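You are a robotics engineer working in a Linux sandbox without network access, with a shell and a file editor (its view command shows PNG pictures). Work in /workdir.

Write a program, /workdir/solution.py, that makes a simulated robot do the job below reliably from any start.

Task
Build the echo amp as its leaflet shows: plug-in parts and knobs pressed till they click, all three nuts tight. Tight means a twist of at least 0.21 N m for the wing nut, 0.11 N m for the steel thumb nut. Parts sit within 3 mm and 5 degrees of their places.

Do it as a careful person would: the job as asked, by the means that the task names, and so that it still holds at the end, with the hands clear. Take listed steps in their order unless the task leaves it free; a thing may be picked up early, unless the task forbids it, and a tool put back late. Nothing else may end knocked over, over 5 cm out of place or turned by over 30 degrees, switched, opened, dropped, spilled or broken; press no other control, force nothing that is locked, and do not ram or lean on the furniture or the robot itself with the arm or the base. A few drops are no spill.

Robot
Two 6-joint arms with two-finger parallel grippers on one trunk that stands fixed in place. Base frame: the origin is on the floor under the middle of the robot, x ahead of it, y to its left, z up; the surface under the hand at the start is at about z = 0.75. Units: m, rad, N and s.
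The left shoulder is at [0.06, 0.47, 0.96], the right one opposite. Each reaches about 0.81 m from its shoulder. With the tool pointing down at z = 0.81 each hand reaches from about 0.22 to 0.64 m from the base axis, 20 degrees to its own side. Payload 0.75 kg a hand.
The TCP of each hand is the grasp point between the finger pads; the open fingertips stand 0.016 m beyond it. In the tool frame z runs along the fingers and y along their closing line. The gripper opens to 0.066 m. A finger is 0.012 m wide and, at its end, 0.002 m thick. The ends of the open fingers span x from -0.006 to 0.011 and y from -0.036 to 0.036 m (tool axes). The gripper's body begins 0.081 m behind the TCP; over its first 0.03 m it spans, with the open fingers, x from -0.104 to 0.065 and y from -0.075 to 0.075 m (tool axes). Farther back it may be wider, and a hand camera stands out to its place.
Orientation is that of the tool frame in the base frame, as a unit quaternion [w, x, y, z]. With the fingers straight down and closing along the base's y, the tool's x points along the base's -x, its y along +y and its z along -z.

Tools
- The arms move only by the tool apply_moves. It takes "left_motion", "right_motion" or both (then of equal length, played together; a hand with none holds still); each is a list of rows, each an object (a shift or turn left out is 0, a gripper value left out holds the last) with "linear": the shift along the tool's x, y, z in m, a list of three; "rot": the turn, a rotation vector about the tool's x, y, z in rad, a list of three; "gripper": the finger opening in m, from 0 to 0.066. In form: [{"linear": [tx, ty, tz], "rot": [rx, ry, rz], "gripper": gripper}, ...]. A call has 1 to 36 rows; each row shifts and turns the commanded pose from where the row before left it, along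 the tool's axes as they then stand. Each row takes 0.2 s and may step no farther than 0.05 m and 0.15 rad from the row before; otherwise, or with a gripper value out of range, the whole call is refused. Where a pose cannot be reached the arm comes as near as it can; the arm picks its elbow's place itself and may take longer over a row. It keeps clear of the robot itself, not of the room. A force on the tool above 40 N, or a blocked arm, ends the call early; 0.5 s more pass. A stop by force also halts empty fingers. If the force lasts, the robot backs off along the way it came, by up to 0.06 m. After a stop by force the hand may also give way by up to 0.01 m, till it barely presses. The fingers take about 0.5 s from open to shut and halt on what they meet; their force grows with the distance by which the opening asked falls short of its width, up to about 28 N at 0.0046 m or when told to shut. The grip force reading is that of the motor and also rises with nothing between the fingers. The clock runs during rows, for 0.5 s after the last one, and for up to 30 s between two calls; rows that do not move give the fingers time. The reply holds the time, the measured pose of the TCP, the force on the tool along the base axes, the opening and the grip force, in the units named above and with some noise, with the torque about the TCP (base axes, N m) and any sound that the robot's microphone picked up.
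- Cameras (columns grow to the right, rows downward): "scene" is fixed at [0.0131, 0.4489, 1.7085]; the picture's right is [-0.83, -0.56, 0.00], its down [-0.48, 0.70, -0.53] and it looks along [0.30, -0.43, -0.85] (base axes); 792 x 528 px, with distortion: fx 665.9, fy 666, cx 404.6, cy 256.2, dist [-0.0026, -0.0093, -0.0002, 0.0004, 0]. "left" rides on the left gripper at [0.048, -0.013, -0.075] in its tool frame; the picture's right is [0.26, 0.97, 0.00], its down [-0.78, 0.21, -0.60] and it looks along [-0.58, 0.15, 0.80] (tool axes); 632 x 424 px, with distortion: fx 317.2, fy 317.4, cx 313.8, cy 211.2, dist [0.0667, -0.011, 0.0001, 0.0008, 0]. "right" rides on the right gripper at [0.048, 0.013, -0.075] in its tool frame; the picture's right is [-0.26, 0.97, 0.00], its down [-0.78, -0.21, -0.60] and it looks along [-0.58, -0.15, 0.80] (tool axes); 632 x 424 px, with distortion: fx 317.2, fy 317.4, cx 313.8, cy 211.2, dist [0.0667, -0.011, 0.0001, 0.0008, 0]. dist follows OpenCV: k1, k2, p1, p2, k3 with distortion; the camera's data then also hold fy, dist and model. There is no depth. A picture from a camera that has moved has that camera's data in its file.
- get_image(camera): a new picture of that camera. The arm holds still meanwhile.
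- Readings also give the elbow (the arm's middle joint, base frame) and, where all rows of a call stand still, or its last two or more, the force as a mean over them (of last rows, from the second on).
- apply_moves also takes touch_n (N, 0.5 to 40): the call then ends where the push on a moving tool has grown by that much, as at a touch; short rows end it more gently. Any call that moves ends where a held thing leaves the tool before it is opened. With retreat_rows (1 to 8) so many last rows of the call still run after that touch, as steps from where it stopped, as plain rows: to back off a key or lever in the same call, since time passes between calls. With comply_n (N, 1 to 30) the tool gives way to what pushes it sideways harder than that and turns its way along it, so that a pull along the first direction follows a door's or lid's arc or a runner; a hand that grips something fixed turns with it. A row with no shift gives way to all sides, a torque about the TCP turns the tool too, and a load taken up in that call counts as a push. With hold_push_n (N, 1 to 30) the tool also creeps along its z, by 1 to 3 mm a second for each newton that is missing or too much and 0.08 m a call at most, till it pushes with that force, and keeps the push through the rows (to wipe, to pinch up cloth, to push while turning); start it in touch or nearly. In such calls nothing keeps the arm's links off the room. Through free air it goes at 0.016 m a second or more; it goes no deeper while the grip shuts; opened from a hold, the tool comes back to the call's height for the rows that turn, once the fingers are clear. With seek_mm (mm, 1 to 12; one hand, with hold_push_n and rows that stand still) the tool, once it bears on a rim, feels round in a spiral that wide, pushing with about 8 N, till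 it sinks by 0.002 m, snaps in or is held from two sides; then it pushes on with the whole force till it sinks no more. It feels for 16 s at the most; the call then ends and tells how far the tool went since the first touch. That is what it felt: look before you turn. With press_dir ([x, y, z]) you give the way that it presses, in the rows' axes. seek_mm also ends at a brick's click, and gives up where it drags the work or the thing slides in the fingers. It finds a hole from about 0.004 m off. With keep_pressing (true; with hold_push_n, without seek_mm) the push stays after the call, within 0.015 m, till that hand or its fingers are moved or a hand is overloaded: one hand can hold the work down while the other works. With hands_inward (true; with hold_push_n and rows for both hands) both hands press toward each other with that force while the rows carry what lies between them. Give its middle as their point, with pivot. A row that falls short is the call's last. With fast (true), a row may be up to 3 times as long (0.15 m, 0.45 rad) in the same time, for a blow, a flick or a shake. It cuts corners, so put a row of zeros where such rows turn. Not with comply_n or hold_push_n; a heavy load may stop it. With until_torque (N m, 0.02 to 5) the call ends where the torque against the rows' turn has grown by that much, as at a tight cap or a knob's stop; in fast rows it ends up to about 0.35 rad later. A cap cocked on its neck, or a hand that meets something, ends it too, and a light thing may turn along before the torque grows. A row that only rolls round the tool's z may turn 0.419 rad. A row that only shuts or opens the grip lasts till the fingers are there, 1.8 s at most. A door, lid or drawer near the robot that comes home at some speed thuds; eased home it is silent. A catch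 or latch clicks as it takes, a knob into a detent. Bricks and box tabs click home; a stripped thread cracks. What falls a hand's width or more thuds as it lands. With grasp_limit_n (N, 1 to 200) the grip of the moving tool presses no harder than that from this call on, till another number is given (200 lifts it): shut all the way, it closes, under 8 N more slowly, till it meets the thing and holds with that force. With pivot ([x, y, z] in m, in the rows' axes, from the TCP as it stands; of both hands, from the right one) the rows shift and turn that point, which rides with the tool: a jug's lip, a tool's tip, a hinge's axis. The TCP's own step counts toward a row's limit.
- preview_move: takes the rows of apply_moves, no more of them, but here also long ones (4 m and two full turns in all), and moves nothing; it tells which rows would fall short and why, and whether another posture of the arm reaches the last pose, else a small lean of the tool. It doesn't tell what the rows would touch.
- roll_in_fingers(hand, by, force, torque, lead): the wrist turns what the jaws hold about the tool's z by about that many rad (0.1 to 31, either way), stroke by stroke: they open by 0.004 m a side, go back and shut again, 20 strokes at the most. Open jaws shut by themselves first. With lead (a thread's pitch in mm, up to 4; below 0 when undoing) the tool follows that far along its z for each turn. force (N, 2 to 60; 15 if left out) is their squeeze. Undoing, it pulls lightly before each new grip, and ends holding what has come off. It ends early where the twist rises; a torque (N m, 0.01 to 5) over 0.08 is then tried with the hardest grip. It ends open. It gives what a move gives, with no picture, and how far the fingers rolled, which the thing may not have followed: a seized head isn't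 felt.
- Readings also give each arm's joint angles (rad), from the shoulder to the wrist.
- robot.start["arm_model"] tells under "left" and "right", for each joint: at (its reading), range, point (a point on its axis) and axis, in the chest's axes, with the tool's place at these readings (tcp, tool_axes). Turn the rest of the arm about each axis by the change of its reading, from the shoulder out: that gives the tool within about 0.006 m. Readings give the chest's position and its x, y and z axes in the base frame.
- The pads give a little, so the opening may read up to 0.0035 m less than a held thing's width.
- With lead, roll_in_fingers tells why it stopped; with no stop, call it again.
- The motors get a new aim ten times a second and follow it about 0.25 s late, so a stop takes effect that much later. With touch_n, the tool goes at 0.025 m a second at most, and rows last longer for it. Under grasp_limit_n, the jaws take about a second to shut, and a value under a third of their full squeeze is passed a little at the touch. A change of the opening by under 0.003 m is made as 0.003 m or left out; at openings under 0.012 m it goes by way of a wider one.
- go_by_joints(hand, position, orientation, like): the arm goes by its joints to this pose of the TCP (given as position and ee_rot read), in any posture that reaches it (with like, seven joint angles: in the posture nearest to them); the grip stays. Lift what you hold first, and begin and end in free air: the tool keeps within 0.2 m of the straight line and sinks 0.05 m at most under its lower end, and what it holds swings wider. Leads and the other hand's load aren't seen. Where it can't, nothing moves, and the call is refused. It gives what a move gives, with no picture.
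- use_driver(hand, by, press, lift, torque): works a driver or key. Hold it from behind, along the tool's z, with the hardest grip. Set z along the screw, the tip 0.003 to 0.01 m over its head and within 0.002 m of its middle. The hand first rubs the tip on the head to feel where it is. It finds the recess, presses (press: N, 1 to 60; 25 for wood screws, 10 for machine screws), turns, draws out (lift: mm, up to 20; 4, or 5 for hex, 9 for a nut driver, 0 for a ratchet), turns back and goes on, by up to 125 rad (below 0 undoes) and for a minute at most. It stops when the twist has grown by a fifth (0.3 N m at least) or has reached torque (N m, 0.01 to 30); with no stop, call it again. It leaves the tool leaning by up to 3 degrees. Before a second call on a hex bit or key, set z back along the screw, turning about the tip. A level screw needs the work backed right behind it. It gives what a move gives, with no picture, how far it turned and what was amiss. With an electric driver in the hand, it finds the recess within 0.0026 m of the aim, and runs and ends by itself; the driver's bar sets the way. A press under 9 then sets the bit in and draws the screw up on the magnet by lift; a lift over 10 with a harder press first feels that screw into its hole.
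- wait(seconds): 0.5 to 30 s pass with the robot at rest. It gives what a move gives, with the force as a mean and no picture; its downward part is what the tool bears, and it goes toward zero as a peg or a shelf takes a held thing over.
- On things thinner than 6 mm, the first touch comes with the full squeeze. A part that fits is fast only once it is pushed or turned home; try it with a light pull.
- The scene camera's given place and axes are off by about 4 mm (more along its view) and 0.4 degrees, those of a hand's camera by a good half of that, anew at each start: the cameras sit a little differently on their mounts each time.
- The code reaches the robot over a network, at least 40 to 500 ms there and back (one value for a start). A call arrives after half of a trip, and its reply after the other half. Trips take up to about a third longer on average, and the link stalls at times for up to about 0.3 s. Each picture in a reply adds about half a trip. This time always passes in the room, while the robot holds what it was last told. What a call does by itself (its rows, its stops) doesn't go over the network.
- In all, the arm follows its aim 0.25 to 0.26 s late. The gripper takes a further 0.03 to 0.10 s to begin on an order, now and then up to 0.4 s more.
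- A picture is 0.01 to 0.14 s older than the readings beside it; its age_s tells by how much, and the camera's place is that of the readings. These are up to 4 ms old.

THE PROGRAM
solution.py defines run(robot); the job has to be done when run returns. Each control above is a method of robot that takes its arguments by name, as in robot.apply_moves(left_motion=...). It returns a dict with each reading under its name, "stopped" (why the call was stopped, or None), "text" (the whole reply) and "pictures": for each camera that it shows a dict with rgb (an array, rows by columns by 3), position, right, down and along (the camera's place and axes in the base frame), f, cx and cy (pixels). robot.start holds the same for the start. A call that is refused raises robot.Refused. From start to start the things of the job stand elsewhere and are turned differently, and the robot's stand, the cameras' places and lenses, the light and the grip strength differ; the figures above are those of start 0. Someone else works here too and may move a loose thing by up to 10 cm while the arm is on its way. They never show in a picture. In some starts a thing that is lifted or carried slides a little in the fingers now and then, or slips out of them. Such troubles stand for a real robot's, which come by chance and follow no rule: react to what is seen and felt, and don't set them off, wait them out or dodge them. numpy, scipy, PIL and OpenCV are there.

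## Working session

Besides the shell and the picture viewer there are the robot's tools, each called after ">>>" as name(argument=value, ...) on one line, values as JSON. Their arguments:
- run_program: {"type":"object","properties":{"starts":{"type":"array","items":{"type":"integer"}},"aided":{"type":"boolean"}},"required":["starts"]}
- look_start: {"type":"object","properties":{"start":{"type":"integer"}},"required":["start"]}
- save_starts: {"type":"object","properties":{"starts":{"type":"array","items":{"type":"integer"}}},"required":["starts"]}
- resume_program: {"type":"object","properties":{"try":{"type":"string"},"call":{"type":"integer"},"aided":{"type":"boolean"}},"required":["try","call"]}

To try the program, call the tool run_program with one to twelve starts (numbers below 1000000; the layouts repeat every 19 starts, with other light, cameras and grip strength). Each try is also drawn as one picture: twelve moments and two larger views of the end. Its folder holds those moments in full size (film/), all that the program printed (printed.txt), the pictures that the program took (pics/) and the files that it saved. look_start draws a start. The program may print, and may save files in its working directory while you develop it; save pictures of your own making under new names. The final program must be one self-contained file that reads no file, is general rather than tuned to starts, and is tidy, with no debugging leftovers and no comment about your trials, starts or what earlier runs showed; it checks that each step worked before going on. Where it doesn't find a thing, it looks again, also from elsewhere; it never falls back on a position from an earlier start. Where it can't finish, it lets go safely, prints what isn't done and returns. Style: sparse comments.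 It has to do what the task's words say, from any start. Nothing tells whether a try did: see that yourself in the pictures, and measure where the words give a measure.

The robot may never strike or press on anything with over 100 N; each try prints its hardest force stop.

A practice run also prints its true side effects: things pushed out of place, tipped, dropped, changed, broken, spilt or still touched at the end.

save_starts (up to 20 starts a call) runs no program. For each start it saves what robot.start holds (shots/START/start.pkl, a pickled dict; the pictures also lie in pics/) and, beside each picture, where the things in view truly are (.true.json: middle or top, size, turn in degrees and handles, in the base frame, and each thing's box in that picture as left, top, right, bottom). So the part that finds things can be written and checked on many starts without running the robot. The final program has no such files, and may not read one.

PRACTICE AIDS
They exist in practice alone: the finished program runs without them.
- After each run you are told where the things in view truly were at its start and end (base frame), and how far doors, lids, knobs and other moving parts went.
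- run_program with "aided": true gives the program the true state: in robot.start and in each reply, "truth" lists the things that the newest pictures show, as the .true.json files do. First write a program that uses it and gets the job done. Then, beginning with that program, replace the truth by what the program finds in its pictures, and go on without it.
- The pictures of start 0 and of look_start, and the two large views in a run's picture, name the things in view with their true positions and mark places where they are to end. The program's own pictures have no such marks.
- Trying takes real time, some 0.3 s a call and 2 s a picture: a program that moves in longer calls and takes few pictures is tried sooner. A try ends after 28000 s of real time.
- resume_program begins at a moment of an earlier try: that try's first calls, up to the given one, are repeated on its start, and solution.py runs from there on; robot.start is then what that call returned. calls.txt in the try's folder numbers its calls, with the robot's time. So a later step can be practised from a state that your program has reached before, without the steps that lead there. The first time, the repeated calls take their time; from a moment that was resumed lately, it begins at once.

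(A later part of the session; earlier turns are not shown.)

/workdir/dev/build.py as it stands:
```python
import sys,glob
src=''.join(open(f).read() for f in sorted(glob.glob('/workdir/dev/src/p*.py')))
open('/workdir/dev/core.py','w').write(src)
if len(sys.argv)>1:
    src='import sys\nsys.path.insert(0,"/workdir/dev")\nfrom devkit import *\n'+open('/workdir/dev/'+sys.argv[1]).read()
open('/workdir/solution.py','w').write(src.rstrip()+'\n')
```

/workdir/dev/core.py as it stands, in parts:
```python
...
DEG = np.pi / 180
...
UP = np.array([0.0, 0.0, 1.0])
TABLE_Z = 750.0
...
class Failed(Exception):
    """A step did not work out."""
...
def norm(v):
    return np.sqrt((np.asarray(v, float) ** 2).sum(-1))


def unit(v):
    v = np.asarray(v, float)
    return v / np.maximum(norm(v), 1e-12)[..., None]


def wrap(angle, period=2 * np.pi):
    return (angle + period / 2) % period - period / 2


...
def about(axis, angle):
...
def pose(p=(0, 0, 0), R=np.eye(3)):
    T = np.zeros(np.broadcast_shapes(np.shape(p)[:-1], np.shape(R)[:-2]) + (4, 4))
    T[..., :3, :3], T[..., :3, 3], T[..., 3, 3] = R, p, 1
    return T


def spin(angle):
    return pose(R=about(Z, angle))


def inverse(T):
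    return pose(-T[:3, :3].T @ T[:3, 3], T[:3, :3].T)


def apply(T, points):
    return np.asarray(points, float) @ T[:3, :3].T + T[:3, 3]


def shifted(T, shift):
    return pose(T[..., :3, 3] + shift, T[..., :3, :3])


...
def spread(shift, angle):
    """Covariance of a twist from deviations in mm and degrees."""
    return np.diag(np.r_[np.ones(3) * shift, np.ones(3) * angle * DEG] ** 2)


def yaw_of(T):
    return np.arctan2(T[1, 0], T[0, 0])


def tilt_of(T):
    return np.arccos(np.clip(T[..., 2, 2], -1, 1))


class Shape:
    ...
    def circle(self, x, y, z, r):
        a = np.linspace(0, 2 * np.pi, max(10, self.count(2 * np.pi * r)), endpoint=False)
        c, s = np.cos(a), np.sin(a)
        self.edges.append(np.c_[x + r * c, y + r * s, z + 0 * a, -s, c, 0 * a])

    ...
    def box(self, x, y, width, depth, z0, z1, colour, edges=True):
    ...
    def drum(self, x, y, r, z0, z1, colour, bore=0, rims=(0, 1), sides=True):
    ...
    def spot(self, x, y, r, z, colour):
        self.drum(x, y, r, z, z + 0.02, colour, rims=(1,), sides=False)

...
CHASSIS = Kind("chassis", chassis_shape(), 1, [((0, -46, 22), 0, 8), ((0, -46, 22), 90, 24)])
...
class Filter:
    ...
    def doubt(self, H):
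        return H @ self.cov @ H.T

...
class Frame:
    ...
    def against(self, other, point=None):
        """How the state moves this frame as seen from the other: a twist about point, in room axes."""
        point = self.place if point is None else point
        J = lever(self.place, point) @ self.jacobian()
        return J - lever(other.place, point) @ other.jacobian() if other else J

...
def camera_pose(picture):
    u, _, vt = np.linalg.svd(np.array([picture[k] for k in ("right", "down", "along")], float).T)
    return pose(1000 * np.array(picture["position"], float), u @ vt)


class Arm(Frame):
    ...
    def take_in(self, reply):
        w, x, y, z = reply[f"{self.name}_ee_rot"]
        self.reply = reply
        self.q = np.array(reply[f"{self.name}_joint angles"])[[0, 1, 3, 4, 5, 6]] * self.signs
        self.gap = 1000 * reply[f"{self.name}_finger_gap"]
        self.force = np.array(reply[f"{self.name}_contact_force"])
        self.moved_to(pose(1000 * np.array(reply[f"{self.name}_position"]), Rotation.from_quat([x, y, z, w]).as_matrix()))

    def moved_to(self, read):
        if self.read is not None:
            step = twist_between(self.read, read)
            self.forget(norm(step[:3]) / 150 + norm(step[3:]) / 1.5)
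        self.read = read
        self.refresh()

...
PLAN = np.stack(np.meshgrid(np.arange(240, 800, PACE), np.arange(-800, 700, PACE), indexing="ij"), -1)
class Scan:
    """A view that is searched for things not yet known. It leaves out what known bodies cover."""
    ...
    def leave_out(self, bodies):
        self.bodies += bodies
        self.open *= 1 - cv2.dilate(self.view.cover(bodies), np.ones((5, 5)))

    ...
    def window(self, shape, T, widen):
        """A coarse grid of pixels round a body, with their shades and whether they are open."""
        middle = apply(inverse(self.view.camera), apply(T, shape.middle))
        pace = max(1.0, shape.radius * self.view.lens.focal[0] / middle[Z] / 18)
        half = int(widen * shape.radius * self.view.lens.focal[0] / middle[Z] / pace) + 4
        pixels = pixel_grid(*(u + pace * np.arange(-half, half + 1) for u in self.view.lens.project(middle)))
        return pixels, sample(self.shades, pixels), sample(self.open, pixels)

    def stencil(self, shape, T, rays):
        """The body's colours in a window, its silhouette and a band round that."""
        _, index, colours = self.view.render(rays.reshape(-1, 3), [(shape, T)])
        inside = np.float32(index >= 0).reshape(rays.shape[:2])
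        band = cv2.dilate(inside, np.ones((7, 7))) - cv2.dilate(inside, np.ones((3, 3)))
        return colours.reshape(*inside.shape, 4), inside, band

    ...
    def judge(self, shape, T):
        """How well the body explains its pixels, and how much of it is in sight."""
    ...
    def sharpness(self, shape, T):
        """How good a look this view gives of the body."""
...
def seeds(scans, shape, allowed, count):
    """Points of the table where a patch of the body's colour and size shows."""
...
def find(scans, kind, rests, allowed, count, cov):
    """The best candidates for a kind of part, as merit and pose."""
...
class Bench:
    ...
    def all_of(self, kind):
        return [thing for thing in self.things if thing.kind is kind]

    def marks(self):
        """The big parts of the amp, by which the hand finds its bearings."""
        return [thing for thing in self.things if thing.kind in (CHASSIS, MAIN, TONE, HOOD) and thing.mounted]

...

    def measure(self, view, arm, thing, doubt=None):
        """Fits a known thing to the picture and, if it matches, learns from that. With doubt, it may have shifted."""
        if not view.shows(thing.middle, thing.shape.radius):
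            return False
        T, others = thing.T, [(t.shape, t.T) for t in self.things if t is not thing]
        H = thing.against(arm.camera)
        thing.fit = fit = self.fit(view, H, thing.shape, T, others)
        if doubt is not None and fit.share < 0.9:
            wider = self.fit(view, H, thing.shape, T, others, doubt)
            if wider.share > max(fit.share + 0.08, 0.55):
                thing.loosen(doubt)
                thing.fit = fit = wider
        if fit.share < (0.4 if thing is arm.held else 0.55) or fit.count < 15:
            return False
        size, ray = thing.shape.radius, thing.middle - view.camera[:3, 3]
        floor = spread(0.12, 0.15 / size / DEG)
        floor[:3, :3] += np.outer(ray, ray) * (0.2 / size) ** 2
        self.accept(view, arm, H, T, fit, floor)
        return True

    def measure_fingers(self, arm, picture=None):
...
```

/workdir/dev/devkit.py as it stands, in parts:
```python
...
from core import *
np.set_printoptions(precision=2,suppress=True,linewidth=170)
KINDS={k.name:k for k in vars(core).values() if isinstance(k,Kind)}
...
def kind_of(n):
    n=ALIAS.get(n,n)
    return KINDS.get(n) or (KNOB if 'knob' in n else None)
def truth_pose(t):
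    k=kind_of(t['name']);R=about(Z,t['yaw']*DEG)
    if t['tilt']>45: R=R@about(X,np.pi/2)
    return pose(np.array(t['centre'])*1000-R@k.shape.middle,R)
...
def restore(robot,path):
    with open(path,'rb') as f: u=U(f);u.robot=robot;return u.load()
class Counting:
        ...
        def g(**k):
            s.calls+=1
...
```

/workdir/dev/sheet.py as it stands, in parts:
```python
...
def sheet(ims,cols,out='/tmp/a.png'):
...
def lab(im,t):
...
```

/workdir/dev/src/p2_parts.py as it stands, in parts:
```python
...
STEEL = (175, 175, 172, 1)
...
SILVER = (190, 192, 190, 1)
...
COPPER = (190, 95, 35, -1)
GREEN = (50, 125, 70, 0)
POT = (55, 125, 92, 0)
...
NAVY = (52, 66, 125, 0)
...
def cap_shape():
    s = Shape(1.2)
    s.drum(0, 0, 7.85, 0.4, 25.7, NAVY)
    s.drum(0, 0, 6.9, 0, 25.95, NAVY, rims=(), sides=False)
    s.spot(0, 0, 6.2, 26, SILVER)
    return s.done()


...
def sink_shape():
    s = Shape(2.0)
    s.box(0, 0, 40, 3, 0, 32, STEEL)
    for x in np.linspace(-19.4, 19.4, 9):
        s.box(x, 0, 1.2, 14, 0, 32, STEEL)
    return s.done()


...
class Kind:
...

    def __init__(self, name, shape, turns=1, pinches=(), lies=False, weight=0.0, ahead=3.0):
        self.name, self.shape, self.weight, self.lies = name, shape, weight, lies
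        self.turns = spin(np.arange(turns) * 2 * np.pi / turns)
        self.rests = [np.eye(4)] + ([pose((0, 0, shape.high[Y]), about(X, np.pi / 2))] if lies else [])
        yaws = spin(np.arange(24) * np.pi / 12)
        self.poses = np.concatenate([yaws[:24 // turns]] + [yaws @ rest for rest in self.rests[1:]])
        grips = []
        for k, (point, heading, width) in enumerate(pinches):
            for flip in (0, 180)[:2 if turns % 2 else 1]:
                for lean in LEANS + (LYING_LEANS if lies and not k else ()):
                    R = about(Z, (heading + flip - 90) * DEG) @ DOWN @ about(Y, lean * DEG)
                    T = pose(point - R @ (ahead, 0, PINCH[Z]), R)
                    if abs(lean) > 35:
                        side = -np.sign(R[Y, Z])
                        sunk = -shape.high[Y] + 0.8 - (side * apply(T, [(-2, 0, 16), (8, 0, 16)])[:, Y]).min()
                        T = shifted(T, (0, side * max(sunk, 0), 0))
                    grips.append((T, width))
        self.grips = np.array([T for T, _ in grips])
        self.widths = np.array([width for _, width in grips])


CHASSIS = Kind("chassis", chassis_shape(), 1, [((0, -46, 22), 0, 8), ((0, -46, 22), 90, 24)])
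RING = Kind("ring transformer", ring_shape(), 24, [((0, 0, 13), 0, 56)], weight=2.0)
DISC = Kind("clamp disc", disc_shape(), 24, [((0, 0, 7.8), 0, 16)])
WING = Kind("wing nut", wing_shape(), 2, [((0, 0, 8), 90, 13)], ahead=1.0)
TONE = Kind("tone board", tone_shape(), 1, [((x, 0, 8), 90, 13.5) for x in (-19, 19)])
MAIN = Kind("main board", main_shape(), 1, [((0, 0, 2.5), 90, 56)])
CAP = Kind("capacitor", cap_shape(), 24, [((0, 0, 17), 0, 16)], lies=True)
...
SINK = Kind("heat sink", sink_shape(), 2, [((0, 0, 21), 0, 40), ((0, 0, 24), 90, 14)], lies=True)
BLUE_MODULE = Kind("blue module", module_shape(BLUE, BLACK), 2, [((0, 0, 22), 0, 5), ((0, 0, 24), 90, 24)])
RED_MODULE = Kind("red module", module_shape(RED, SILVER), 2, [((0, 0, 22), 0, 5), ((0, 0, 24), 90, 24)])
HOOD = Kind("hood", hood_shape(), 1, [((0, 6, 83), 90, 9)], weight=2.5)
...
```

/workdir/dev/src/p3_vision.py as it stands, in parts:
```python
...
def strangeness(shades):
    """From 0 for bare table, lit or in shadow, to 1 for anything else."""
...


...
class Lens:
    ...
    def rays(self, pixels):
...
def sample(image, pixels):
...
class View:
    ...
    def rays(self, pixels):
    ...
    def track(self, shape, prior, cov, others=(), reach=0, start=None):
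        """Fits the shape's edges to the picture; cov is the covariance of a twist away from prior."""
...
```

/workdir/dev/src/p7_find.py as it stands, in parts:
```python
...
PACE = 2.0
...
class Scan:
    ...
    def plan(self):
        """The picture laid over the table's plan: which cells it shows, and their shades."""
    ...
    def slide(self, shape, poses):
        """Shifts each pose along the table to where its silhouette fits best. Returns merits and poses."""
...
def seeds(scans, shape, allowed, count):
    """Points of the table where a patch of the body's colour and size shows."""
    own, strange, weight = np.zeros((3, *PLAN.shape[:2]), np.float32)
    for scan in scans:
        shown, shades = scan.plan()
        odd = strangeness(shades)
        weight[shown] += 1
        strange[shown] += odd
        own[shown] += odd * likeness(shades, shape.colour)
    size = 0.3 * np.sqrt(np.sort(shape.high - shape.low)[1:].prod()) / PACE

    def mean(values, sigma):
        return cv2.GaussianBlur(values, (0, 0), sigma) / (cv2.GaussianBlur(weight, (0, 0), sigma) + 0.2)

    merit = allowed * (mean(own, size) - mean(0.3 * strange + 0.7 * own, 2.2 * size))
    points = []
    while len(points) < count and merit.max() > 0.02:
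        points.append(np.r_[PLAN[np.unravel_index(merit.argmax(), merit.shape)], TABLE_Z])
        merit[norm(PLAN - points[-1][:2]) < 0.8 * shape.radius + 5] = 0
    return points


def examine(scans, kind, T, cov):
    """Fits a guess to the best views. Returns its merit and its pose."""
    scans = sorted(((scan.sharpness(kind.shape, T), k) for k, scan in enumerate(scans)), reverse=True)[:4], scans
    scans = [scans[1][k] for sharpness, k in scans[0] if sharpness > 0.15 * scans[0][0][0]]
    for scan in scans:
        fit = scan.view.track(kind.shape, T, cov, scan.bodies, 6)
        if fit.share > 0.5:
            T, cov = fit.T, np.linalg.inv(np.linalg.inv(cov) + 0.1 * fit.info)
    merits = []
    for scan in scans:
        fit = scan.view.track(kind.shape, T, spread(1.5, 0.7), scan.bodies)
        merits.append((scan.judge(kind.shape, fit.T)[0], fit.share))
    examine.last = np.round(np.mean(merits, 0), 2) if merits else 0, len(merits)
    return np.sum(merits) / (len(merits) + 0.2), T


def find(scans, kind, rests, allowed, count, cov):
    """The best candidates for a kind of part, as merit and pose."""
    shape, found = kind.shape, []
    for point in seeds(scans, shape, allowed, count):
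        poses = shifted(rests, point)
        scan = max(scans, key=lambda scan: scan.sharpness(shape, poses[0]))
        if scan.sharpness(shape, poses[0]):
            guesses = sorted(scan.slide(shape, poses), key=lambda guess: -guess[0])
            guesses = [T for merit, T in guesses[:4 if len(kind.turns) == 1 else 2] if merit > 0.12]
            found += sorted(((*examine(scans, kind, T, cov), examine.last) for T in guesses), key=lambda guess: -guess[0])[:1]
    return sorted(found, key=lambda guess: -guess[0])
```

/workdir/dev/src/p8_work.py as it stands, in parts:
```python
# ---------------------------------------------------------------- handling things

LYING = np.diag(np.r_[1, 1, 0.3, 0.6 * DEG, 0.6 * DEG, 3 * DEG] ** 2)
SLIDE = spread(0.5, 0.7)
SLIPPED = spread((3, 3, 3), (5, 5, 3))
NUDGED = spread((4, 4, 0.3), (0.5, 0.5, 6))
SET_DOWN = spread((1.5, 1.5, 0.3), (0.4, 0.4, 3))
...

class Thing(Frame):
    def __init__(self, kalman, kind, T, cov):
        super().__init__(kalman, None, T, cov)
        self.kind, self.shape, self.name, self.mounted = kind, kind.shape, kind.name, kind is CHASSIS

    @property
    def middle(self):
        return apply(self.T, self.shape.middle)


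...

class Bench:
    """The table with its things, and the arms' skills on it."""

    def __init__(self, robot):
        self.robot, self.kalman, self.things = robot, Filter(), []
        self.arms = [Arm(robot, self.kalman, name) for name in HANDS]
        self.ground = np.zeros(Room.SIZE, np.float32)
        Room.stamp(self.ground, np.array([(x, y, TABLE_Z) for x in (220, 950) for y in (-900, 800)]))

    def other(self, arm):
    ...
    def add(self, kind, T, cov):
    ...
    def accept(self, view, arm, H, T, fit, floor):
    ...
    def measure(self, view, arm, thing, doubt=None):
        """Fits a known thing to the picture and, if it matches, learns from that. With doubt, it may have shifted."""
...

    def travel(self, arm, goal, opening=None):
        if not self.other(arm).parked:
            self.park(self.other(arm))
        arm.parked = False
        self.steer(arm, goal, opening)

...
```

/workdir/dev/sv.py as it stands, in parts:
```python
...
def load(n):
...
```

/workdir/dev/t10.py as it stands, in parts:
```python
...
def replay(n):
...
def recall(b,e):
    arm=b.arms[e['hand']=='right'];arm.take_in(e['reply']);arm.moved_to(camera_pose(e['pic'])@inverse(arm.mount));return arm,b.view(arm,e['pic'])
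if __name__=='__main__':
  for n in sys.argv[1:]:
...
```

View /tmp/a.png

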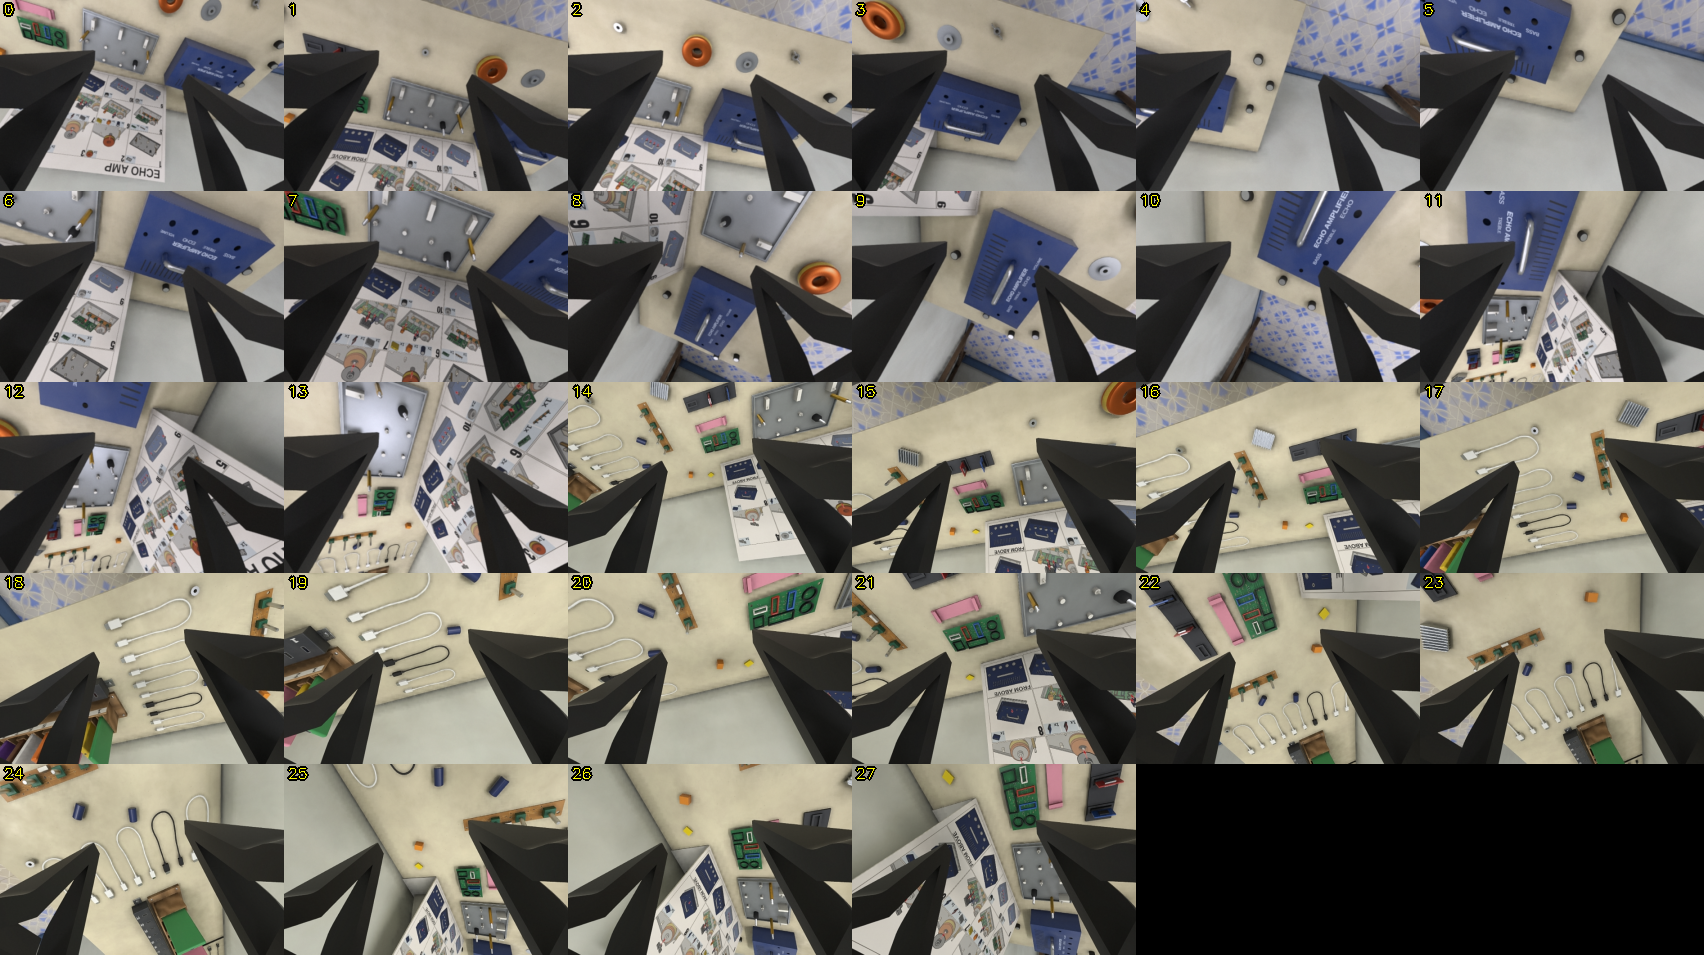

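View /workdir/start0/pics/000_scene.png

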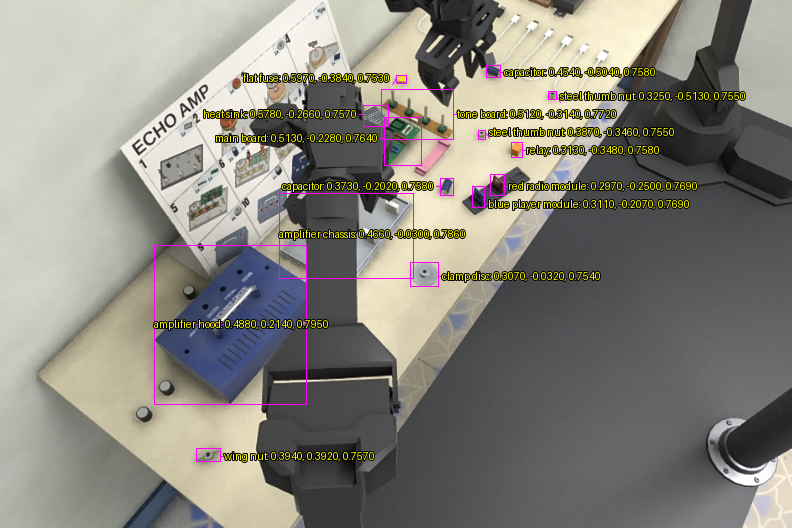

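```bash
cd /workdir/dev; python3 - <<'E'
s=open('src/p8_work.py').read()
a=s.index('class Thing(Frame)');b=s.index('    def travel(self')
head=s[:a];world=s[a:b];rest=s[b:]
open('old/p8_work_v1.py','w').write(s)
world=world.replace('class Bench:\n    """The table with its things, and the arms\' skills on it."""','class World:\n    """The table with its things, as far as the cameras have shown them."""')
open('src/p8_world.py','w').write(head.replace('handling things','the table and its things')+world+'''    def recall(self, shot):
        """The view of an earlier picture, from where its camera is now believed to have been."""
        arm, reply, picture = shot
        arm.take_in(reply)
        arm.moved_to(camera_pose(picture) @ inverse(arm.mount))
        return self.view(arm, picture)

    def scans(self, shots):
        return [Scan(self.recall(shot), self.bodies()) for shot in shots]

    def anchor(self, shots):
        """Finds the chassis in one arm's pictures, while that arm's errors are still unknown."""
        found = []
        for shot in shots:
            scan = Scan(self.recall(shot), [])
            found += [(merit, T, shot) for merit, T in find([scan], CHASSIS, PLAN[..., X] < 640, 2, UNCALIBRATED)]
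            if sum(merit > 1.2 for merit, _, _ in found) > 1:
                break
        merit, T, shot = max(found, key=lambda guess: guess[0], default=(0, None, None))
        if merit < 0.9:
            raise Failed("the chassis is not in sight")
        if not self.things:
            self.add(CHASSIS, pose((*T[:2, 3], TABLE_Z), about(Z, yaw_of(T))), spread((60, 60, 1), (0.1, 0.1, 20)))
        view, arm, chassis = self.recall(shot), shot[0], self.things[0]
        H = chassis.against(arm.camera)
        fit = view.track(chassis.shape, chassis.T, self.kalman.doubt(H), start=T)
        self.accept(view, arm, H, chassis.T, fit, spread(1, 0.5))

    def study(self, shots, thing):
        """Measures a thing in all these pictures, the surest ones first."""
        for least in (0.8, 0.7, 0.55):
            shots = [shot for shot in shots if not self.measure(self.recall(shot), shot[0], thing, least=least)]

    def discover(self, shots, scans, kind, count, allowed):
        """Adds up to count things of a kind that the scans show."""
        cov = PROPPED if kind.perch else LYING
        for merit, T, *dbg in find(scans, kind, allowed, count + 4, cov + spread((5, 5, 1.5), (0.5, 0.5, 8))):
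            print("      cand", kind.name, round(merit, 2), dbg, T[:3, 3].round())
            middle = apply(T, kind.shape.middle)
            if count and merit > 0.85 and all(norm(middle - t.middle) > 12 for t in self.things):
                count -= 1
                thing = self.add(kind, level(kind, T), cov + spread((6, 6, 0), (0, 0, 6)))
                best = sorted(range(len(scans)), key=lambda k: -scans[k].sharpness(kind.shape, T))
                self.study([shots[k] for k in best[:12 if kind.shape.radius > 50 else 3]], thing)
                for shot, scan in zip(shots, scans):
                    scan.leave_out([(thing.shape, thing.T)])


''')
open('src/p9_bench.py','w').write('# ---------------------------------------------------------------- handling things\n\nclass Bench(World):\n    """The arms\' skills at the table."""\n\n'+rest)
import os;os.remove('src/p8_work.py')
E
sed -n 1,20p src/p8_world.py; python3 - <<'E'
import sys;sys.path.insert(0,'/workdir/dev')
from sv import *
for n in (26,35,20):
    start,log=load(n);seen={}
    for e in log:
        for t in e['truth']: seen[(t['name'],tuple(np.round(t['centre'],2)))]=t
    print(n,[(t['name'][:8],t['centre'],t.get('tilt')) for t in seen.values() if t['name'] in('tone board','main board','amplifier chassis') or 'module' in t['name']]);print(len(seen),set(t['name'] for t in seen.values()))
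E
```

```text
# ---------------------------------------------------------------- the table and its things

LYING = np.diag(np.r_[1, 1, 0.3, 0.6 * DEG, 0.6 * DEG, 3 * DEG] ** 2)
SLIDE = spread(0.5, 0.7)
SLIPPED = spread((3, 3, 3), (5, 5, 3))
NUDGED = spread((4, 4, 0.3), (0.5, 0.5, 6))
SET_DOWN = spread((1.5, 1.5, 0.3), (0.4, 0.4, 3))
SEATED = spread((0.6, 0.6, 0.2), (0.25, 0.25, 1))
REGRASP = 3.0
IN_HAND = spread((1.5, 0.6, 1.0), (1, 2, 1.5))
FINGERS = {side: finger_shape(side, 0) for side in (-1, 1)}
FINGER_COVERS = {side: finger_shape(side, 1.0) for side in (-1, 1)}


class Thing(Frame):
    def __init__(self, kalman, kind, T, cov):
        super().__init__(kalman, None, T, cov)
        self.kind, self.shape, self.name, self.mounted = kind, kind.shape, kind.name, kind is CHASSIS

    @property
26 [('amplifie', [0.518, 0.074, 0.786], 0), ('main boa', [0.547, -0.133, 0.764], 0), ('tone boa', [0.402, -0.305, 0.775], 2), ('blue pla', [0.393, -0.135, 0.769], 0), ('red radi', [0.396, -0.18, 0.769], 0)]
16 {'ring transformer', 'flat fuse', 'main board', 'blue player module', 'heat sink', 'capacitor', 'relay', 'tone board', 'amplifier hood', 'wing nut', 'steel thumb nut', 'clamp disc', 'amplifier chassis', 'red radio module'}
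35 [('amplifie', [0.439, -0.086, 0.786], 0), ('main boa', [0.516, -0.28, 0.764], 0), ('tone boa', [0.349, -0.402, 0.777], 4), ('blue pla', [0.363, -0.257, 0.769], 0), ('red radi', [0.353, -0.301, 0.769], 0)]
16 {'ring transformer', 'flat fuse', 'main board', 'blue player module', 'heat sink', 'capacitor', 'relay', 'tone board', 'amplifier hood', 'wing nut', 'steel thumb nut', 'clamp disc', 'amplifier chassis', 'red radio module'}
20 [('amplifie', [0.47, 0.07, 0.786], 0), ('main boa', [0.489, -0.134, 0.764], 0), ('tone boa', [0.402, -0.305, 0.772], 0), ('blue pla', [0.367, -0.086, 0.769], 0), ('red radi', [0.366, -0.131, 0.769], 0)]
17 {'ring transformer', 'flat fuse', 'amplifier knob', 'main board', 'blue player module', 'heat sink', 'capacitor', 'relay', 'tone board', 'amplifier hood', 'wing nut', 'steel thumb nut', 'clamp disc', 'amplifier chassis', 'red radio module'}
```

```bash
cd /workdir/dev; python3 - <<'E'
s=open('src/p2_parts.py').read()
s=s.replace("""lies=False, weight=0.0, ahead=3.0):
        self.name, self.shape, self.weight, self.lies = name, shape, weight, lies""","""lies=False, weight=0.0, ahead=3.0, perch=0.0):
        self.name, self.shape, self.weight, self.lies, self.perch = name, shape, weight, lies, perch""")
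s=s.replace("""        self.widths = np.array([width for _, width in grips])
""","""        self.widths = np.array([width for _, width in grips])

    def resting(self, T):
        \"\"\"The nearest pose in which the part rests.\"\"\"
        rest = spin(yaw_of(T)) @ max(self.rests, key=lambda rest: rest[Z, :3] @ T[Z, :3])
        return shifted(rest, (*(apply(T, self.shape.middle) - apply(rest, self.shape.middle))[:2], TABLE_Z + self.perch))
""")
s=s.replace("for x in (-19, 19)])","for x in (-19, 19)], perch=1.0)").replace("[((0, 0, 2.5), 90, 56)])","[((0, 0, 2.5), 90, 56)], perch=11.0)").replace("((0, 0, 24), 90, 24)])","((0, 0, 24), 90, 24)], perch=4.0)")
open('src/p2_parts.py','w').write(s)
s=open('src/p7_find.py').read()
s=s.replace("def find(scans, kind, rests, allowed, count, cov):","def find(scans, kind, allowed, count, cov):").replace("poses = shifted(rests, point)","poses = shifted(kind.poses, point + kind.perch * UP)")
s=s.replace("""    return sorted(found, key=lambda guess: -guess[0])
""","""    return sorted(found, key=lambda guess: -guess[0])


def cluttered(scans):
    \"\"\"The cells of the plan that were seen, but not as bare table.\"\"\"
    shown, bare = np.zeros((2, *PLAN.shape[:2]))
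    for scan in scans:
        cells, shades = scan.plan()
        shown[cells] += 1
        bare[cells] += 1 - strangeness(shades)
    return bare < 0.3 * shown, bare > 0.5 * shown


def opened(cells, size):
    disc = cv2.getStructuringElement(cv2.MORPH_ELLIPSE, (int(size / PACE) | 1,) * 2)
    return cv2.morphologyEx(cells.astype(np.uint8), cv2.MORPH_OPEN, disc) > 0
""")
open('src/p7_find.py','w').write(s)
s=open('src/p8_world.py').read()
s=s.replace("SLIDE = ","PROPPED = spread((1, 1, 3), (2, 2, 3))\nUNCALIBRATED = spread((15, 15, 12), (4, 4, 6))\nSLIDE = ",1)
s=s.replace("def measure(self, view, arm, thing, doubt=None):","def measure(self, view, arm, thing, doubt=None, least=0.55):").replace("(0.4 if thing is arm.held else 0.55)","(0.4 if thing is arm.held else least)")
s=s.replace("level(kind, T)","kind.resting(T)").replace("pose((*T[:2, 3], TABLE_Z), about(Z, yaw_of(T)))","CHASSIS.resting(T)").replace("for merit, T in find([scan]","for merit, T, _ in find([scan]")
s=s.replace("    def marks(self):","""    def bodies(self, without=()):
        return [(thing.shape, thing.T) for thing in self.things if thing not in without]

    def marks(self):""")
open('src/p8_world.py','w').write(s)
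E
python3 build.py
cat > t11.py <<'E'
from t10 import *
import contextlib
def chk(b,truth,kinds):
    out=''
    for k in kinds:
        ts=[t for t in truth if kind_of(t['name']) is k];got=b.all_of(k)
        for t in ts:
            T=truth_pose(t);g=min(got,key=lambda g:norm(g.middle-apply(T,k.shape.middle)),default=None)
            if g is None: out+=f' {k.name[:5]} MISSING';continue
            d=g.middle-apply(T,k.shape.middle);per=2*np.pi/len(k.turns) if t['tilt']<45 else np.pi
            dy=wrap(yaw_of(g.T)-yaw_of(T),per)/DEG if per>1 else 0
            bad=norm(d)>6 or abs(dy)>6 or abs(tilt_of(g.T)/DEG-t['tilt'])>10
            if bad or k is CHASSIS: out+=f' {k.name[:5]}{d.round()}{dy:.0f}/{tilt_of(g.T)/DEG-t["tilt"]:.0f}'
    return out
def prep(n):
    b,start,log,truth=replay(n)
    for a in b.arms: b.measure_fingers(a,start['pictures'][a.name])
    shots=[(b.arms[e['hand']=='right'],e['reply'],e['pic']) for e in log]
    return b,shots,truth
if __name__=='__main__':
  for n in sys.argv[1:]:
    b,shots,truth=prep(n);t0=time.time()
    for a in b.arms: b.anchor([s for s in shots if s[0] is a])
    b.study(shots,b.things[0])
    allowed=PLAN[...,0]<660
    for k in (HOOD,MAIN,TONE):
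        b.discover(shots,b.scans(shots),k,1,allowed)
    print(n,chk(b,truth,(CHASSIS,HOOD,MAIN,TONE)),round(time.time()-t0))
    for t in b.things: t.fit=None
    class Rb: calls=0
    for a in b.arms: a.robot=b.robot
    with open(f'/tmp/big{n}.state','wb') as f: p=P(f);p.robot=b.robot;p.dump(b)
E
time python3 t11.py 20 21 33 2>&1 | cut -c1-170
```

```text
      cand hood 1.47 [(array([0.58, 0.96]), 4)] [471. 341. 750.]
      cand hood 0.37 [(array([0.29, 0.1 ]), 4)] [478. 375. 750.]
      cand tone board 1.28 [(array([0.39, 0.95]), 4)] [ 397. -308.  751.]
      cand tone board 1.28 [(array([0.39, 0.95]), 4)] [ 397. -308.  751.]
      cand tone board 0.16 [(array([0.06, 0.11]), 4)] [ 606. -255.  751.]
20  chass[-1. -3.  4.]-0/0 main  MISSING 16
      cand hood 1.42 [(array([0.51, 0.98]), 4)] [456. 413. 750.]
      cand hood 1.42 [(array([0.51, 0.98]), 4)] [456. 413. 750.]
      cand tone board 1.2 [(array([0.35, 0.92]), 4)] [ 329. -293.  750.]
      cand tone board 1.2 [(array([0.35, 0.91]), 4)] [ 329. -293.  750.]
      cand tone board 0.1 [(array([0.04, 0.07]), 4)] [ 519. -318.  751.]
      cand tone board 0.05 [(array([-0.02,  0.07]), 4)] [351. 106. 751.]
21  chass[ 7. -7.  2.]-1/0 hood[10. -7. -1.]-0/0 main  MISSING 17
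      cand hood 1.41 [(array([0.52, 0.97]), 4)] [528. 377. 750.]
      cand hood 0.46 [(array([0.34, 0.14]), 4)] [532. 404. 750.]
      cand main board -0.19 [(array([-0.25,  0.04]), 3)] [ 646. -864.  761.]
      cand tone board 1.27 [(array([0.39, 0.95]), 4)] [ 576. -333.  750.]
      cand tone board 1.27 [(array([0.39, 0.94]), 4)] [ 576. -333.  750.]
33  chass[-1.  1.  3.]-0/0 main  MISSING 18
real	0m52.350s
user	0m49.420s
sys	0m2.313s
```

```bash
cd /workdir/dev; cat > t12.py <<'E'
from t11 import *
def loadb(n):
    start,log=load(n);b0,_,_,truth=replay(n)
    b=restore(b0.robot,f'/tmp/big{n}.state')
    return b,[(b.arms[e['hand']=='right'],e['reply'],e['pic']) for e in log],truth
def colours(b,scans,k,T):
    rows=[]
    for sc in sorted(scans,key=lambda s:-s.sharpness(k.shape,T))[:4]:
        f=sc.view.track(k.shape,T,spread((4,4,2),(1,1,3)),[],12)
        px,sh,op=sc.window(k.shape,f.T,1.05);c,ins,band=sc.stencil(k.shape,f.T,sc.view.rays(px))
        rgb=sample(sc.view.image,px)
        m=(ins*op>.9)&(norm(unit(c[...,:3])-unit(k.shape.colour[:3]))<.02)
        print('   ',k.name,round(f.share,2),np.round(sc.judge(k.shape,f.T),2),'seen',np.median(rgb[m],0).round(),'model',np.median(c[m],0).round(),k.shape.colour)
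if __name__=='__main__':
  for n in sys.argv[2:]:
    b,shots,truth=loadb(n);scans=b.scans(shots)
    k=KINDS[sys.argv[1]];T=truth_pose([t for t in truth if kind_of(t['name']) is k][0])
    print(n,T[:3,3].round(),[p[:2] for p in seeds(scans,k.shape,PLAN[...,0]<660,5)])
    colours(b,scans,k,T)
E
python3 t12.py "main board" 20 21 33
```

```text
20 [ 489. -134.  761.] []
    main board 0.85 [0.45 0.93] seen [ 53. 105.  70.] model [ 50. 125.  70.   0.] [ 50. 125.  70.   0.]
    main board 0.9 [0.43 1.  ] seen [ 52. 100.  66.] model [ 50. 125.  70.   0.] [ 50. 125.  70.   0.]
    main board 0.86 [0.51 0.98] seen [ 48. 104.  65.] model [ 50. 125.  70.   0.] [ 50. 125.  70.   0.]
    main board 0.88 [0.35 0.85] seen [ 59. 103.  72.] model [ 50. 125.  70.   0.] [ 50. 125.  70.   0.]
21 [ 491. -127.  761.] []
    main board 0.87 [0.35 0.98] seen [54. 96. 65.] model [ 50. 125.  70.   0.] [ 50. 125.  70.   0.]
    main board 0.88 [0.44 0.84] seen [ 58. 106.  71.] model [ 50. 125.  70.   0.] [ 50. 125.  70.   0.]
    main board 0.89 [0.29 0.82] seen [ 63. 101.  72.] model [ 50. 125.  70.   0.] [ 50. 125.  70.   0.]
    main board 0.86 [0.49 0.92] seen [44. 96. 59.] model [ 50. 125.  70.   0.] [ 50. 125.  70.   0.]
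33 [573. -77. 761.] []
    main board 0.87 [0.41 1.  ] seen [ 51. 100.  65.] model [ 50. 125.  70.   0.] [ 50. 125.  70.   0.]
    main board 0.79 [0.25 1.  ] seen [40. 78. 50.] model [ 50. 125.  70.   0.] [ 50. 125.  70.   0.]
    main board 0.85 [0.27 1.  ] seen [45. 82. 55.] model [ 50. 125.  70.   0.] [ 50. 125.  70.   0.]
    main board 0.8 [0.32 1.  ] seen [48. 94. 60.] model [ 50. 125.  70.   0.] [ 50. 125.  70.   0.]
```

```bash
cd /workdir/dev; python3 - <<'E'
s=open('src/p2_parts.py').read()
s=s.replace("GREEN = (50, 125, 70, 0)","GREEN = (52, 105, 67, 0)")
s=s.replace("s.drum(0, 0, 7.85, 0.4, 25.7, NAVY)","s.drum(0, 0, 7.9, 0.4, 25.3, NAVY)").replace("s.spot(0, 0, 6.2, 26, SILVER)","s.spot(0, 0, 6.0, 26, SILVER)").replace("s.box(0, 0, 40, 3, 0, 32, STEEL)","s.box(0, 0, 40, 2.9, 0, 32, STEEL)").replace("s.box(x, 0, 1.2, 14, 0, 32, STEEL)","s.box(x, 0, 1.26, 14, 0, 32, STEEL)")
open('src/p2_parts.py','w').write(s)
s=open('src/p7_find.py').read()
s=s.replace("merit = allowed * (mean(own, size) - mean(0.3 * strange + 0.7 * own, 2.2 * size))","merit = allowed * mean(own, size) * (1 - mean(0.3 * strange + 0.7 * own, 2.2 * size)) ** 3")
s=s.replace("merit.max() > 0.02","merit.max() > 0.01")
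open('src/p7_find.py','w').write(s)
E
python3 build.py; (python3 t11.py 19 20 21 22 23 24 26 > /tmp/o1 2>&1 &  python3 t11.py 31 32 33 34 35 37 > /tmp/o2 2>&1; wait); cat /tmp/o1 /tmp/o2 | grep -v "cand.* -\?0\.[0-4][0-9]* \[(" | grep -v "cand.* 1\.[1-9][0-9]* \[(" | cut -c1-170
```

```text
      cand hood 0.51 [(array([0.11, 0.42]), 4)] [456. 178. 749.]
19  chass[ 1. -3.  3.]-0/0 28
      cand hood 1.0 [(array([0.56, 0.49]), 4)] [471. 332. 749.]
      cand main board 0.52 [(array([0.26, 0.29]), 4)] [ 487. -119.  761.]
20  chass[-1. -3.  4.]-0/0 hood[ 1. -3. -1.]180/0 23
      cand hood 0.84 [(array([0.47, 0.4 ]), 4)] [456. 423. 750.]
21  chass[ 7. -6.  3.]-1/0 hood[10. -7. -1.]-0/0 main [ 5. -6. -0.]-0/0 25
      cand hood 0.95 [(array([0.48, 0.52]), 4)] [536. 235. 752.]
      cand hood 0.71 [(array([0.39, 0.36]), 4)] [530. 226. 749.]
22  chass[ 35. -22.   1.]-175/0 hood[12.  7. -1.]-176/3 main  MISSING tone  MISSING 28
      cand hood 0.78 [(array([0.35, 0.47]), 4)] [456. 202. 748.]
      cand hood 0.74 [(array([0.29, 0.49]), 4)] [456. 263. 748.]
      cand hood 0.53 [(array([0.34, 0.22]), 4)] [443. 204. 750.]
23  chass[-5.  1.  2.]-1/0 hood MISSING 18
      cand hood 0.68 [(array([0.32, 0.39]), 4)] [480. 350. 749.]
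24  chass[ 3. -4.  4.]-1/0 hood[ 6. -4. -1.]-1/0 18
      cand hood 0.76 [(array([0.36, 0.44]), 4)] [503. 384. 749.]
26  chass[1. 7. 3.]0/0 hood[-2.  7. -1.]0/0 main [4. 7. 1.]1/0 tone [ 8.  6. -1.]1/-0 26
      cand hood 0.77 [(array([0.42, 0.4 ]), 4)] [492. 305. 750.]
31  chass[-2. -4.  3.]-1/0 19
      cand hood 0.94 [(array([0.47, 0.51]), 4)] [477. 161. 749.]
      cand hood 0.73 [(array([0.32, 0.45]), 4)] [477. 214. 749.]
32  chass[ 2. -2.  3.]-0/0 28
      cand hood 0.83 [(array([0.35, 0.52]), 4)] [531. 414. 750.]
33  chass[-1.  1.  3.]-0/0 25
      cand hood 0.8 [(array([0.39, 0.45]), 4)] [462. 157. 750.]
34  chass[-0.  1.  3.]0/0 16
      cand tone board 1.01 [(array([0.32, 0.74]), 4)] [ 352. -400.  754.]
      cand tone board 1.01 [(array([0.32, 0.74]), 4)] [ 351. -400.  753.]
35  chass[2. 0. 3.]0/0 29
      cand hood 0.96 [(array([0.49, 0.52]), 4)] [470. 397. 749.]
37  chass[2. 7. 4.]1/0 hood[-3.  8. -1.]1/0 main [5. 9. 1.]1/0 tone [4. 5. 2.]1/1 23
```

```bash
cd /workdir/dev; python3 - <<'E'
s=open('src/p7_find.py').read()
a=s.index('def examine');b=s.index('def cluttered')
s=s[:a]+'''def best_scans(scans, shape, T, count):
    sharpness = np.array([scan.sharpness(shape, T) for scan in scans])
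    return [k for k in np.argsort(-sharpness)[:count] if sharpness[k] > 0.15 * sharpness.max()]


def examine(scans, shape, T, cov):
    """Fits a guess to these views. Returns its merit and its pose."""
    for scan in scans:
        fit = scan.view.track(shape, T, cov, scan.bodies, 14 if shape.radius > 50 else 6)
        if fit.share > 0.45:
            T, cov = fit.T, np.linalg.inv(np.linalg.inv(cov) + 0.1 * fit.share ** 8 * fit.info)
    rows = []
    for scan in scans:
        fit = scan.view.track(shape, T, spread(1.5, 0.7), scan.bodies)
        rows.append((*scan.judge(shape, fit.T), fit.share))
    colours, in_sight, edges = np.transpose(rows)
    examine.last = np.round((colours.mean(), edges.mean(), in_sight.sum()), 2)
    return (colours + edges) @ in_sight ** 2 / (in_sight @ in_sight + 0.15), T


def find(scans, kind, allowed, count, cov):
    """The best candidates for a kind of part, as merit and pose."""
    shape, found = kind.shape, []
    for point in seeds(scans, shape, allowed, count):
        poses = shifted(kind.poses, point + kind.perch * UP)
        near = [scans[k] for k in best_scans(scans, shape, poses[0], 4)]
        guesses = sorted(near[0].slide(shape, poses), key=lambda guess: -guess[0]) if near else []
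        guesses = [(*examine(near, shape, T, cov), examine.last) for merit, T in guesses[:3] if merit > 0.1]
        best = max(guesses, key=lambda guess: guess[0], default=(0, None))
        if best[0] > 0.5:
            rest = kind.resting(best[1])
            turned = kind.resting(pose(2 * apply(rest, shape.middle) - rest[:3, 3], about(Z, np.pi) @ rest[:3, :3]))
            guesses += [(*examine(near, shape, T, cov), examine.last) for T in (rest, turned)[:1 + (len(kind.turns) == 1)]]
            found.append(max(guesses, key=lambda guess: guess[0]))
    return sorted(found, key=lambda guess: -guess[0])


'''+s[b:]
s=s.replace("turned = kind.resting(pose(2 * apply(rest, shape.middle) - rest[:3, 3], about(Z, np.pi) @ rest[:3, :3]))","turned = half_turned(rest, shape)")
s=s.replace("def examine(",'''def half_turned(T, shape):
    middle = apply(T, shape.middle)
    return shifted(spin(np.pi) @ shifted(T, -middle), middle)


def examine(''')
open('src/p7_find.py','w').write(s)
s=open('src/p8_world.py').read()
s=s.replace("""                best = sorted(range(len(scans)), key=lambda k: -scans[k].sharpness(kind.shape, T))
                self.study([shots[k] for k in best[:12 if kind.shape.radius > 50 else 3]], thing)
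""","""                best = best_scans(scans, kind.shape, T, 3) if kind.shape.radius < 50 else range(len(shots))
                self.study([shots[k] for k in best], thing)
""")
s=s.replace("""        if merit < 0.9:
            raise Failed("the chassis""","""        print("   anchor", [(round(m, 2), round(yaw_of(P) / DEG)) for m, P, _ in found])
        if merit < 0.9:
            raise Failed("the chassis""")
open('src/p8_world.py','w').write(s)
s=open('t11.py').read()
s=s.replace("if bad or k is CHASSIS:","if norm(d)>12 or abs(dy)>4 or abs(tilt_of(g.T)/DEG-t['tilt'])>10:")
open('t11.py','w').write(s)
E
sed -i 's/^np.set_printoptions(precision=2,/np.set_printoptions(legacy="1.25",precision=2,/' devkit.py
python3 build.py; (python3 t11.py 19 20 21 22 23 24 26 > /tmp/o1 2>&1 &  python3 t11.py 31 32 33 34 35 37 > /tmp/o2 2>&1; wait); cat /tmp/o1 /tmp/o2 | grep -v "cand.* -\?0\.[0-7][0-9]* \[" | grep -v "cand.* 1\.[1-9][0-9]* \[" | cut -c1-170
```

```text
   anchor [(1.35, -88), (1.23, -88), (1.23, -88)]
   anchor [(1.38, -87), (0.96, -90), (0.95, -90), (1.15, -88), (1.07, -89), (0.55, -89), (0.55, -89)]
19  23
   anchor [(1.4, -93), (1.26, -94), (1.26, -94)]
   anchor [(1.39, -90), (1.0, -91), (0.64, -91), (0.9, -90), (1.24, -90)]
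20  21
   anchor [(1.44, -95), (1.44, -95)]
   anchor [(1.31, -92), (0.98, -91), (0.75, -87), (1.03, -91), (1.03, -91), (0.58, 0), (1.19, -91), (1.19, -91), (1.36, -91), (1.36, -91)]
21  21
   anchor [(0.99, -91), (1.11, -90), (1.05, -90), (0.59, -105), (1.18, -91), (1.18, -91)]
   anchor [(1.06, -91), (1.06, -91), (1.11, -92), (1.17, -92), (1.15, -92), (1.14, -92), (1.17, -92), (1.17, -92), (1.12, -92), (1.12, -92)]
22  30
   anchor [(1.21, -88), (1.21, -88)]
   anchor [(1.4, -86), (1.4, -86)]
      cand hood 0.85 [array([0.38, 0.57, 3.1 ])] [456. 263. 748.]
23  15
   anchor [(1.45, -87), (1.36, -88), (1.36, -88)]
   anchor [(1.3, -88), (1.3, -88)]
24  16
   anchor [(1.33, -98), (1.26, -101)]
   anchor [(1.16, -102), (1.15, -100), (1.18, -101), (0.71, 75), (0.61, -13), (1.33, -100), (1.33, -100)]
26  21
   anchor [(1.34, -86), (1.24, -87), (1.24, -87)]
   anchor [(1.2, -88), (0.92, -88), (0.6, -90), (1.24, -88)]
31  21
   anchor [(1.11, -176), (1.11, -175), (0.81, 180), (0.59, 0), (0.52, 0), (0.92, -175), (0.83, -178), (0.73, -175)]
   anchor [(1.22, -176), (1.22, -176)]
32  23
   anchor [(1.39, 172), (1.39, 172)]
   anchor [(0.9, 173), (0.81, 165), (0.54, 91), (0.51, 90), (0.51, -90), (0.74, 178), (1.11, 174), (1.02, 174), (0.9, 174), (0.9, 175)]
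33  20
   anchor [(1.11, 88), (1.0, 89), (0.96, 89), (0.64, 89), (0.64, 89)]
   anchor [(1.34, 87), (1.34, 87)]
34  22
   anchor [(0.77, 92), (0.55, 0), (0.98, 92), (0.98, 92)]
   anchor [(1.45, 93), (1.41, 93), (0.69, 90)]
      cand tone board 1.07 [array([0.33, 0.79, 3.68])] [ 352. -400.  753.]
      cand tone board 1.03 [array([0.32, 0.74, 3.59])] [ 351. -400.  754.]
35  22
   anchor [(1.32, -104), (1.18, -104), (1.18, -104), (0.97, -103), (1.17, -104), (0.56, 75), (0.74, -104), (0.57, 0), (1.12, -103), (1.12, -103), (1.05, -104), (1.05, -10
   anchor [(1.2, -107), (0.59, -120), (0.65, -106), (0.65, -106), (0.61, -13), (0.91, -106), (0.6, -90)]
37  25
```

```bash
cd /workdir/dev; cat > t13.py <<'E'
from t12 import *
from sheet import sheet,lab
ims=[]
for n in sys.argv[1:]:
    b,shots,truth=loadb(n);scans=b.scans(shots)
    odd,bare=cluttered(scans)
    im=np.full(PLAN.shape[:2]+(3,),128,np.uint8);im[bare]=255;im[odd]=(0,0,255);im[opened(odd,70)]=(0,0,90)
    for t in truth:
        c=(np.array(t['centre'][:2])*1000-PLAN[0,0])/PACE;cv2.circle(im,(int(c[1]),int(c[0])),2,(0,160,0),-1)
    ims.append(lab(im[::-1,::-1].copy(),n))
sheet(ims,2)
E
time python3 t13.py 20 21 26 31 33 35
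```

```text
real	0m9.141s
user	0m8.493s
sys	0m0.873s
```

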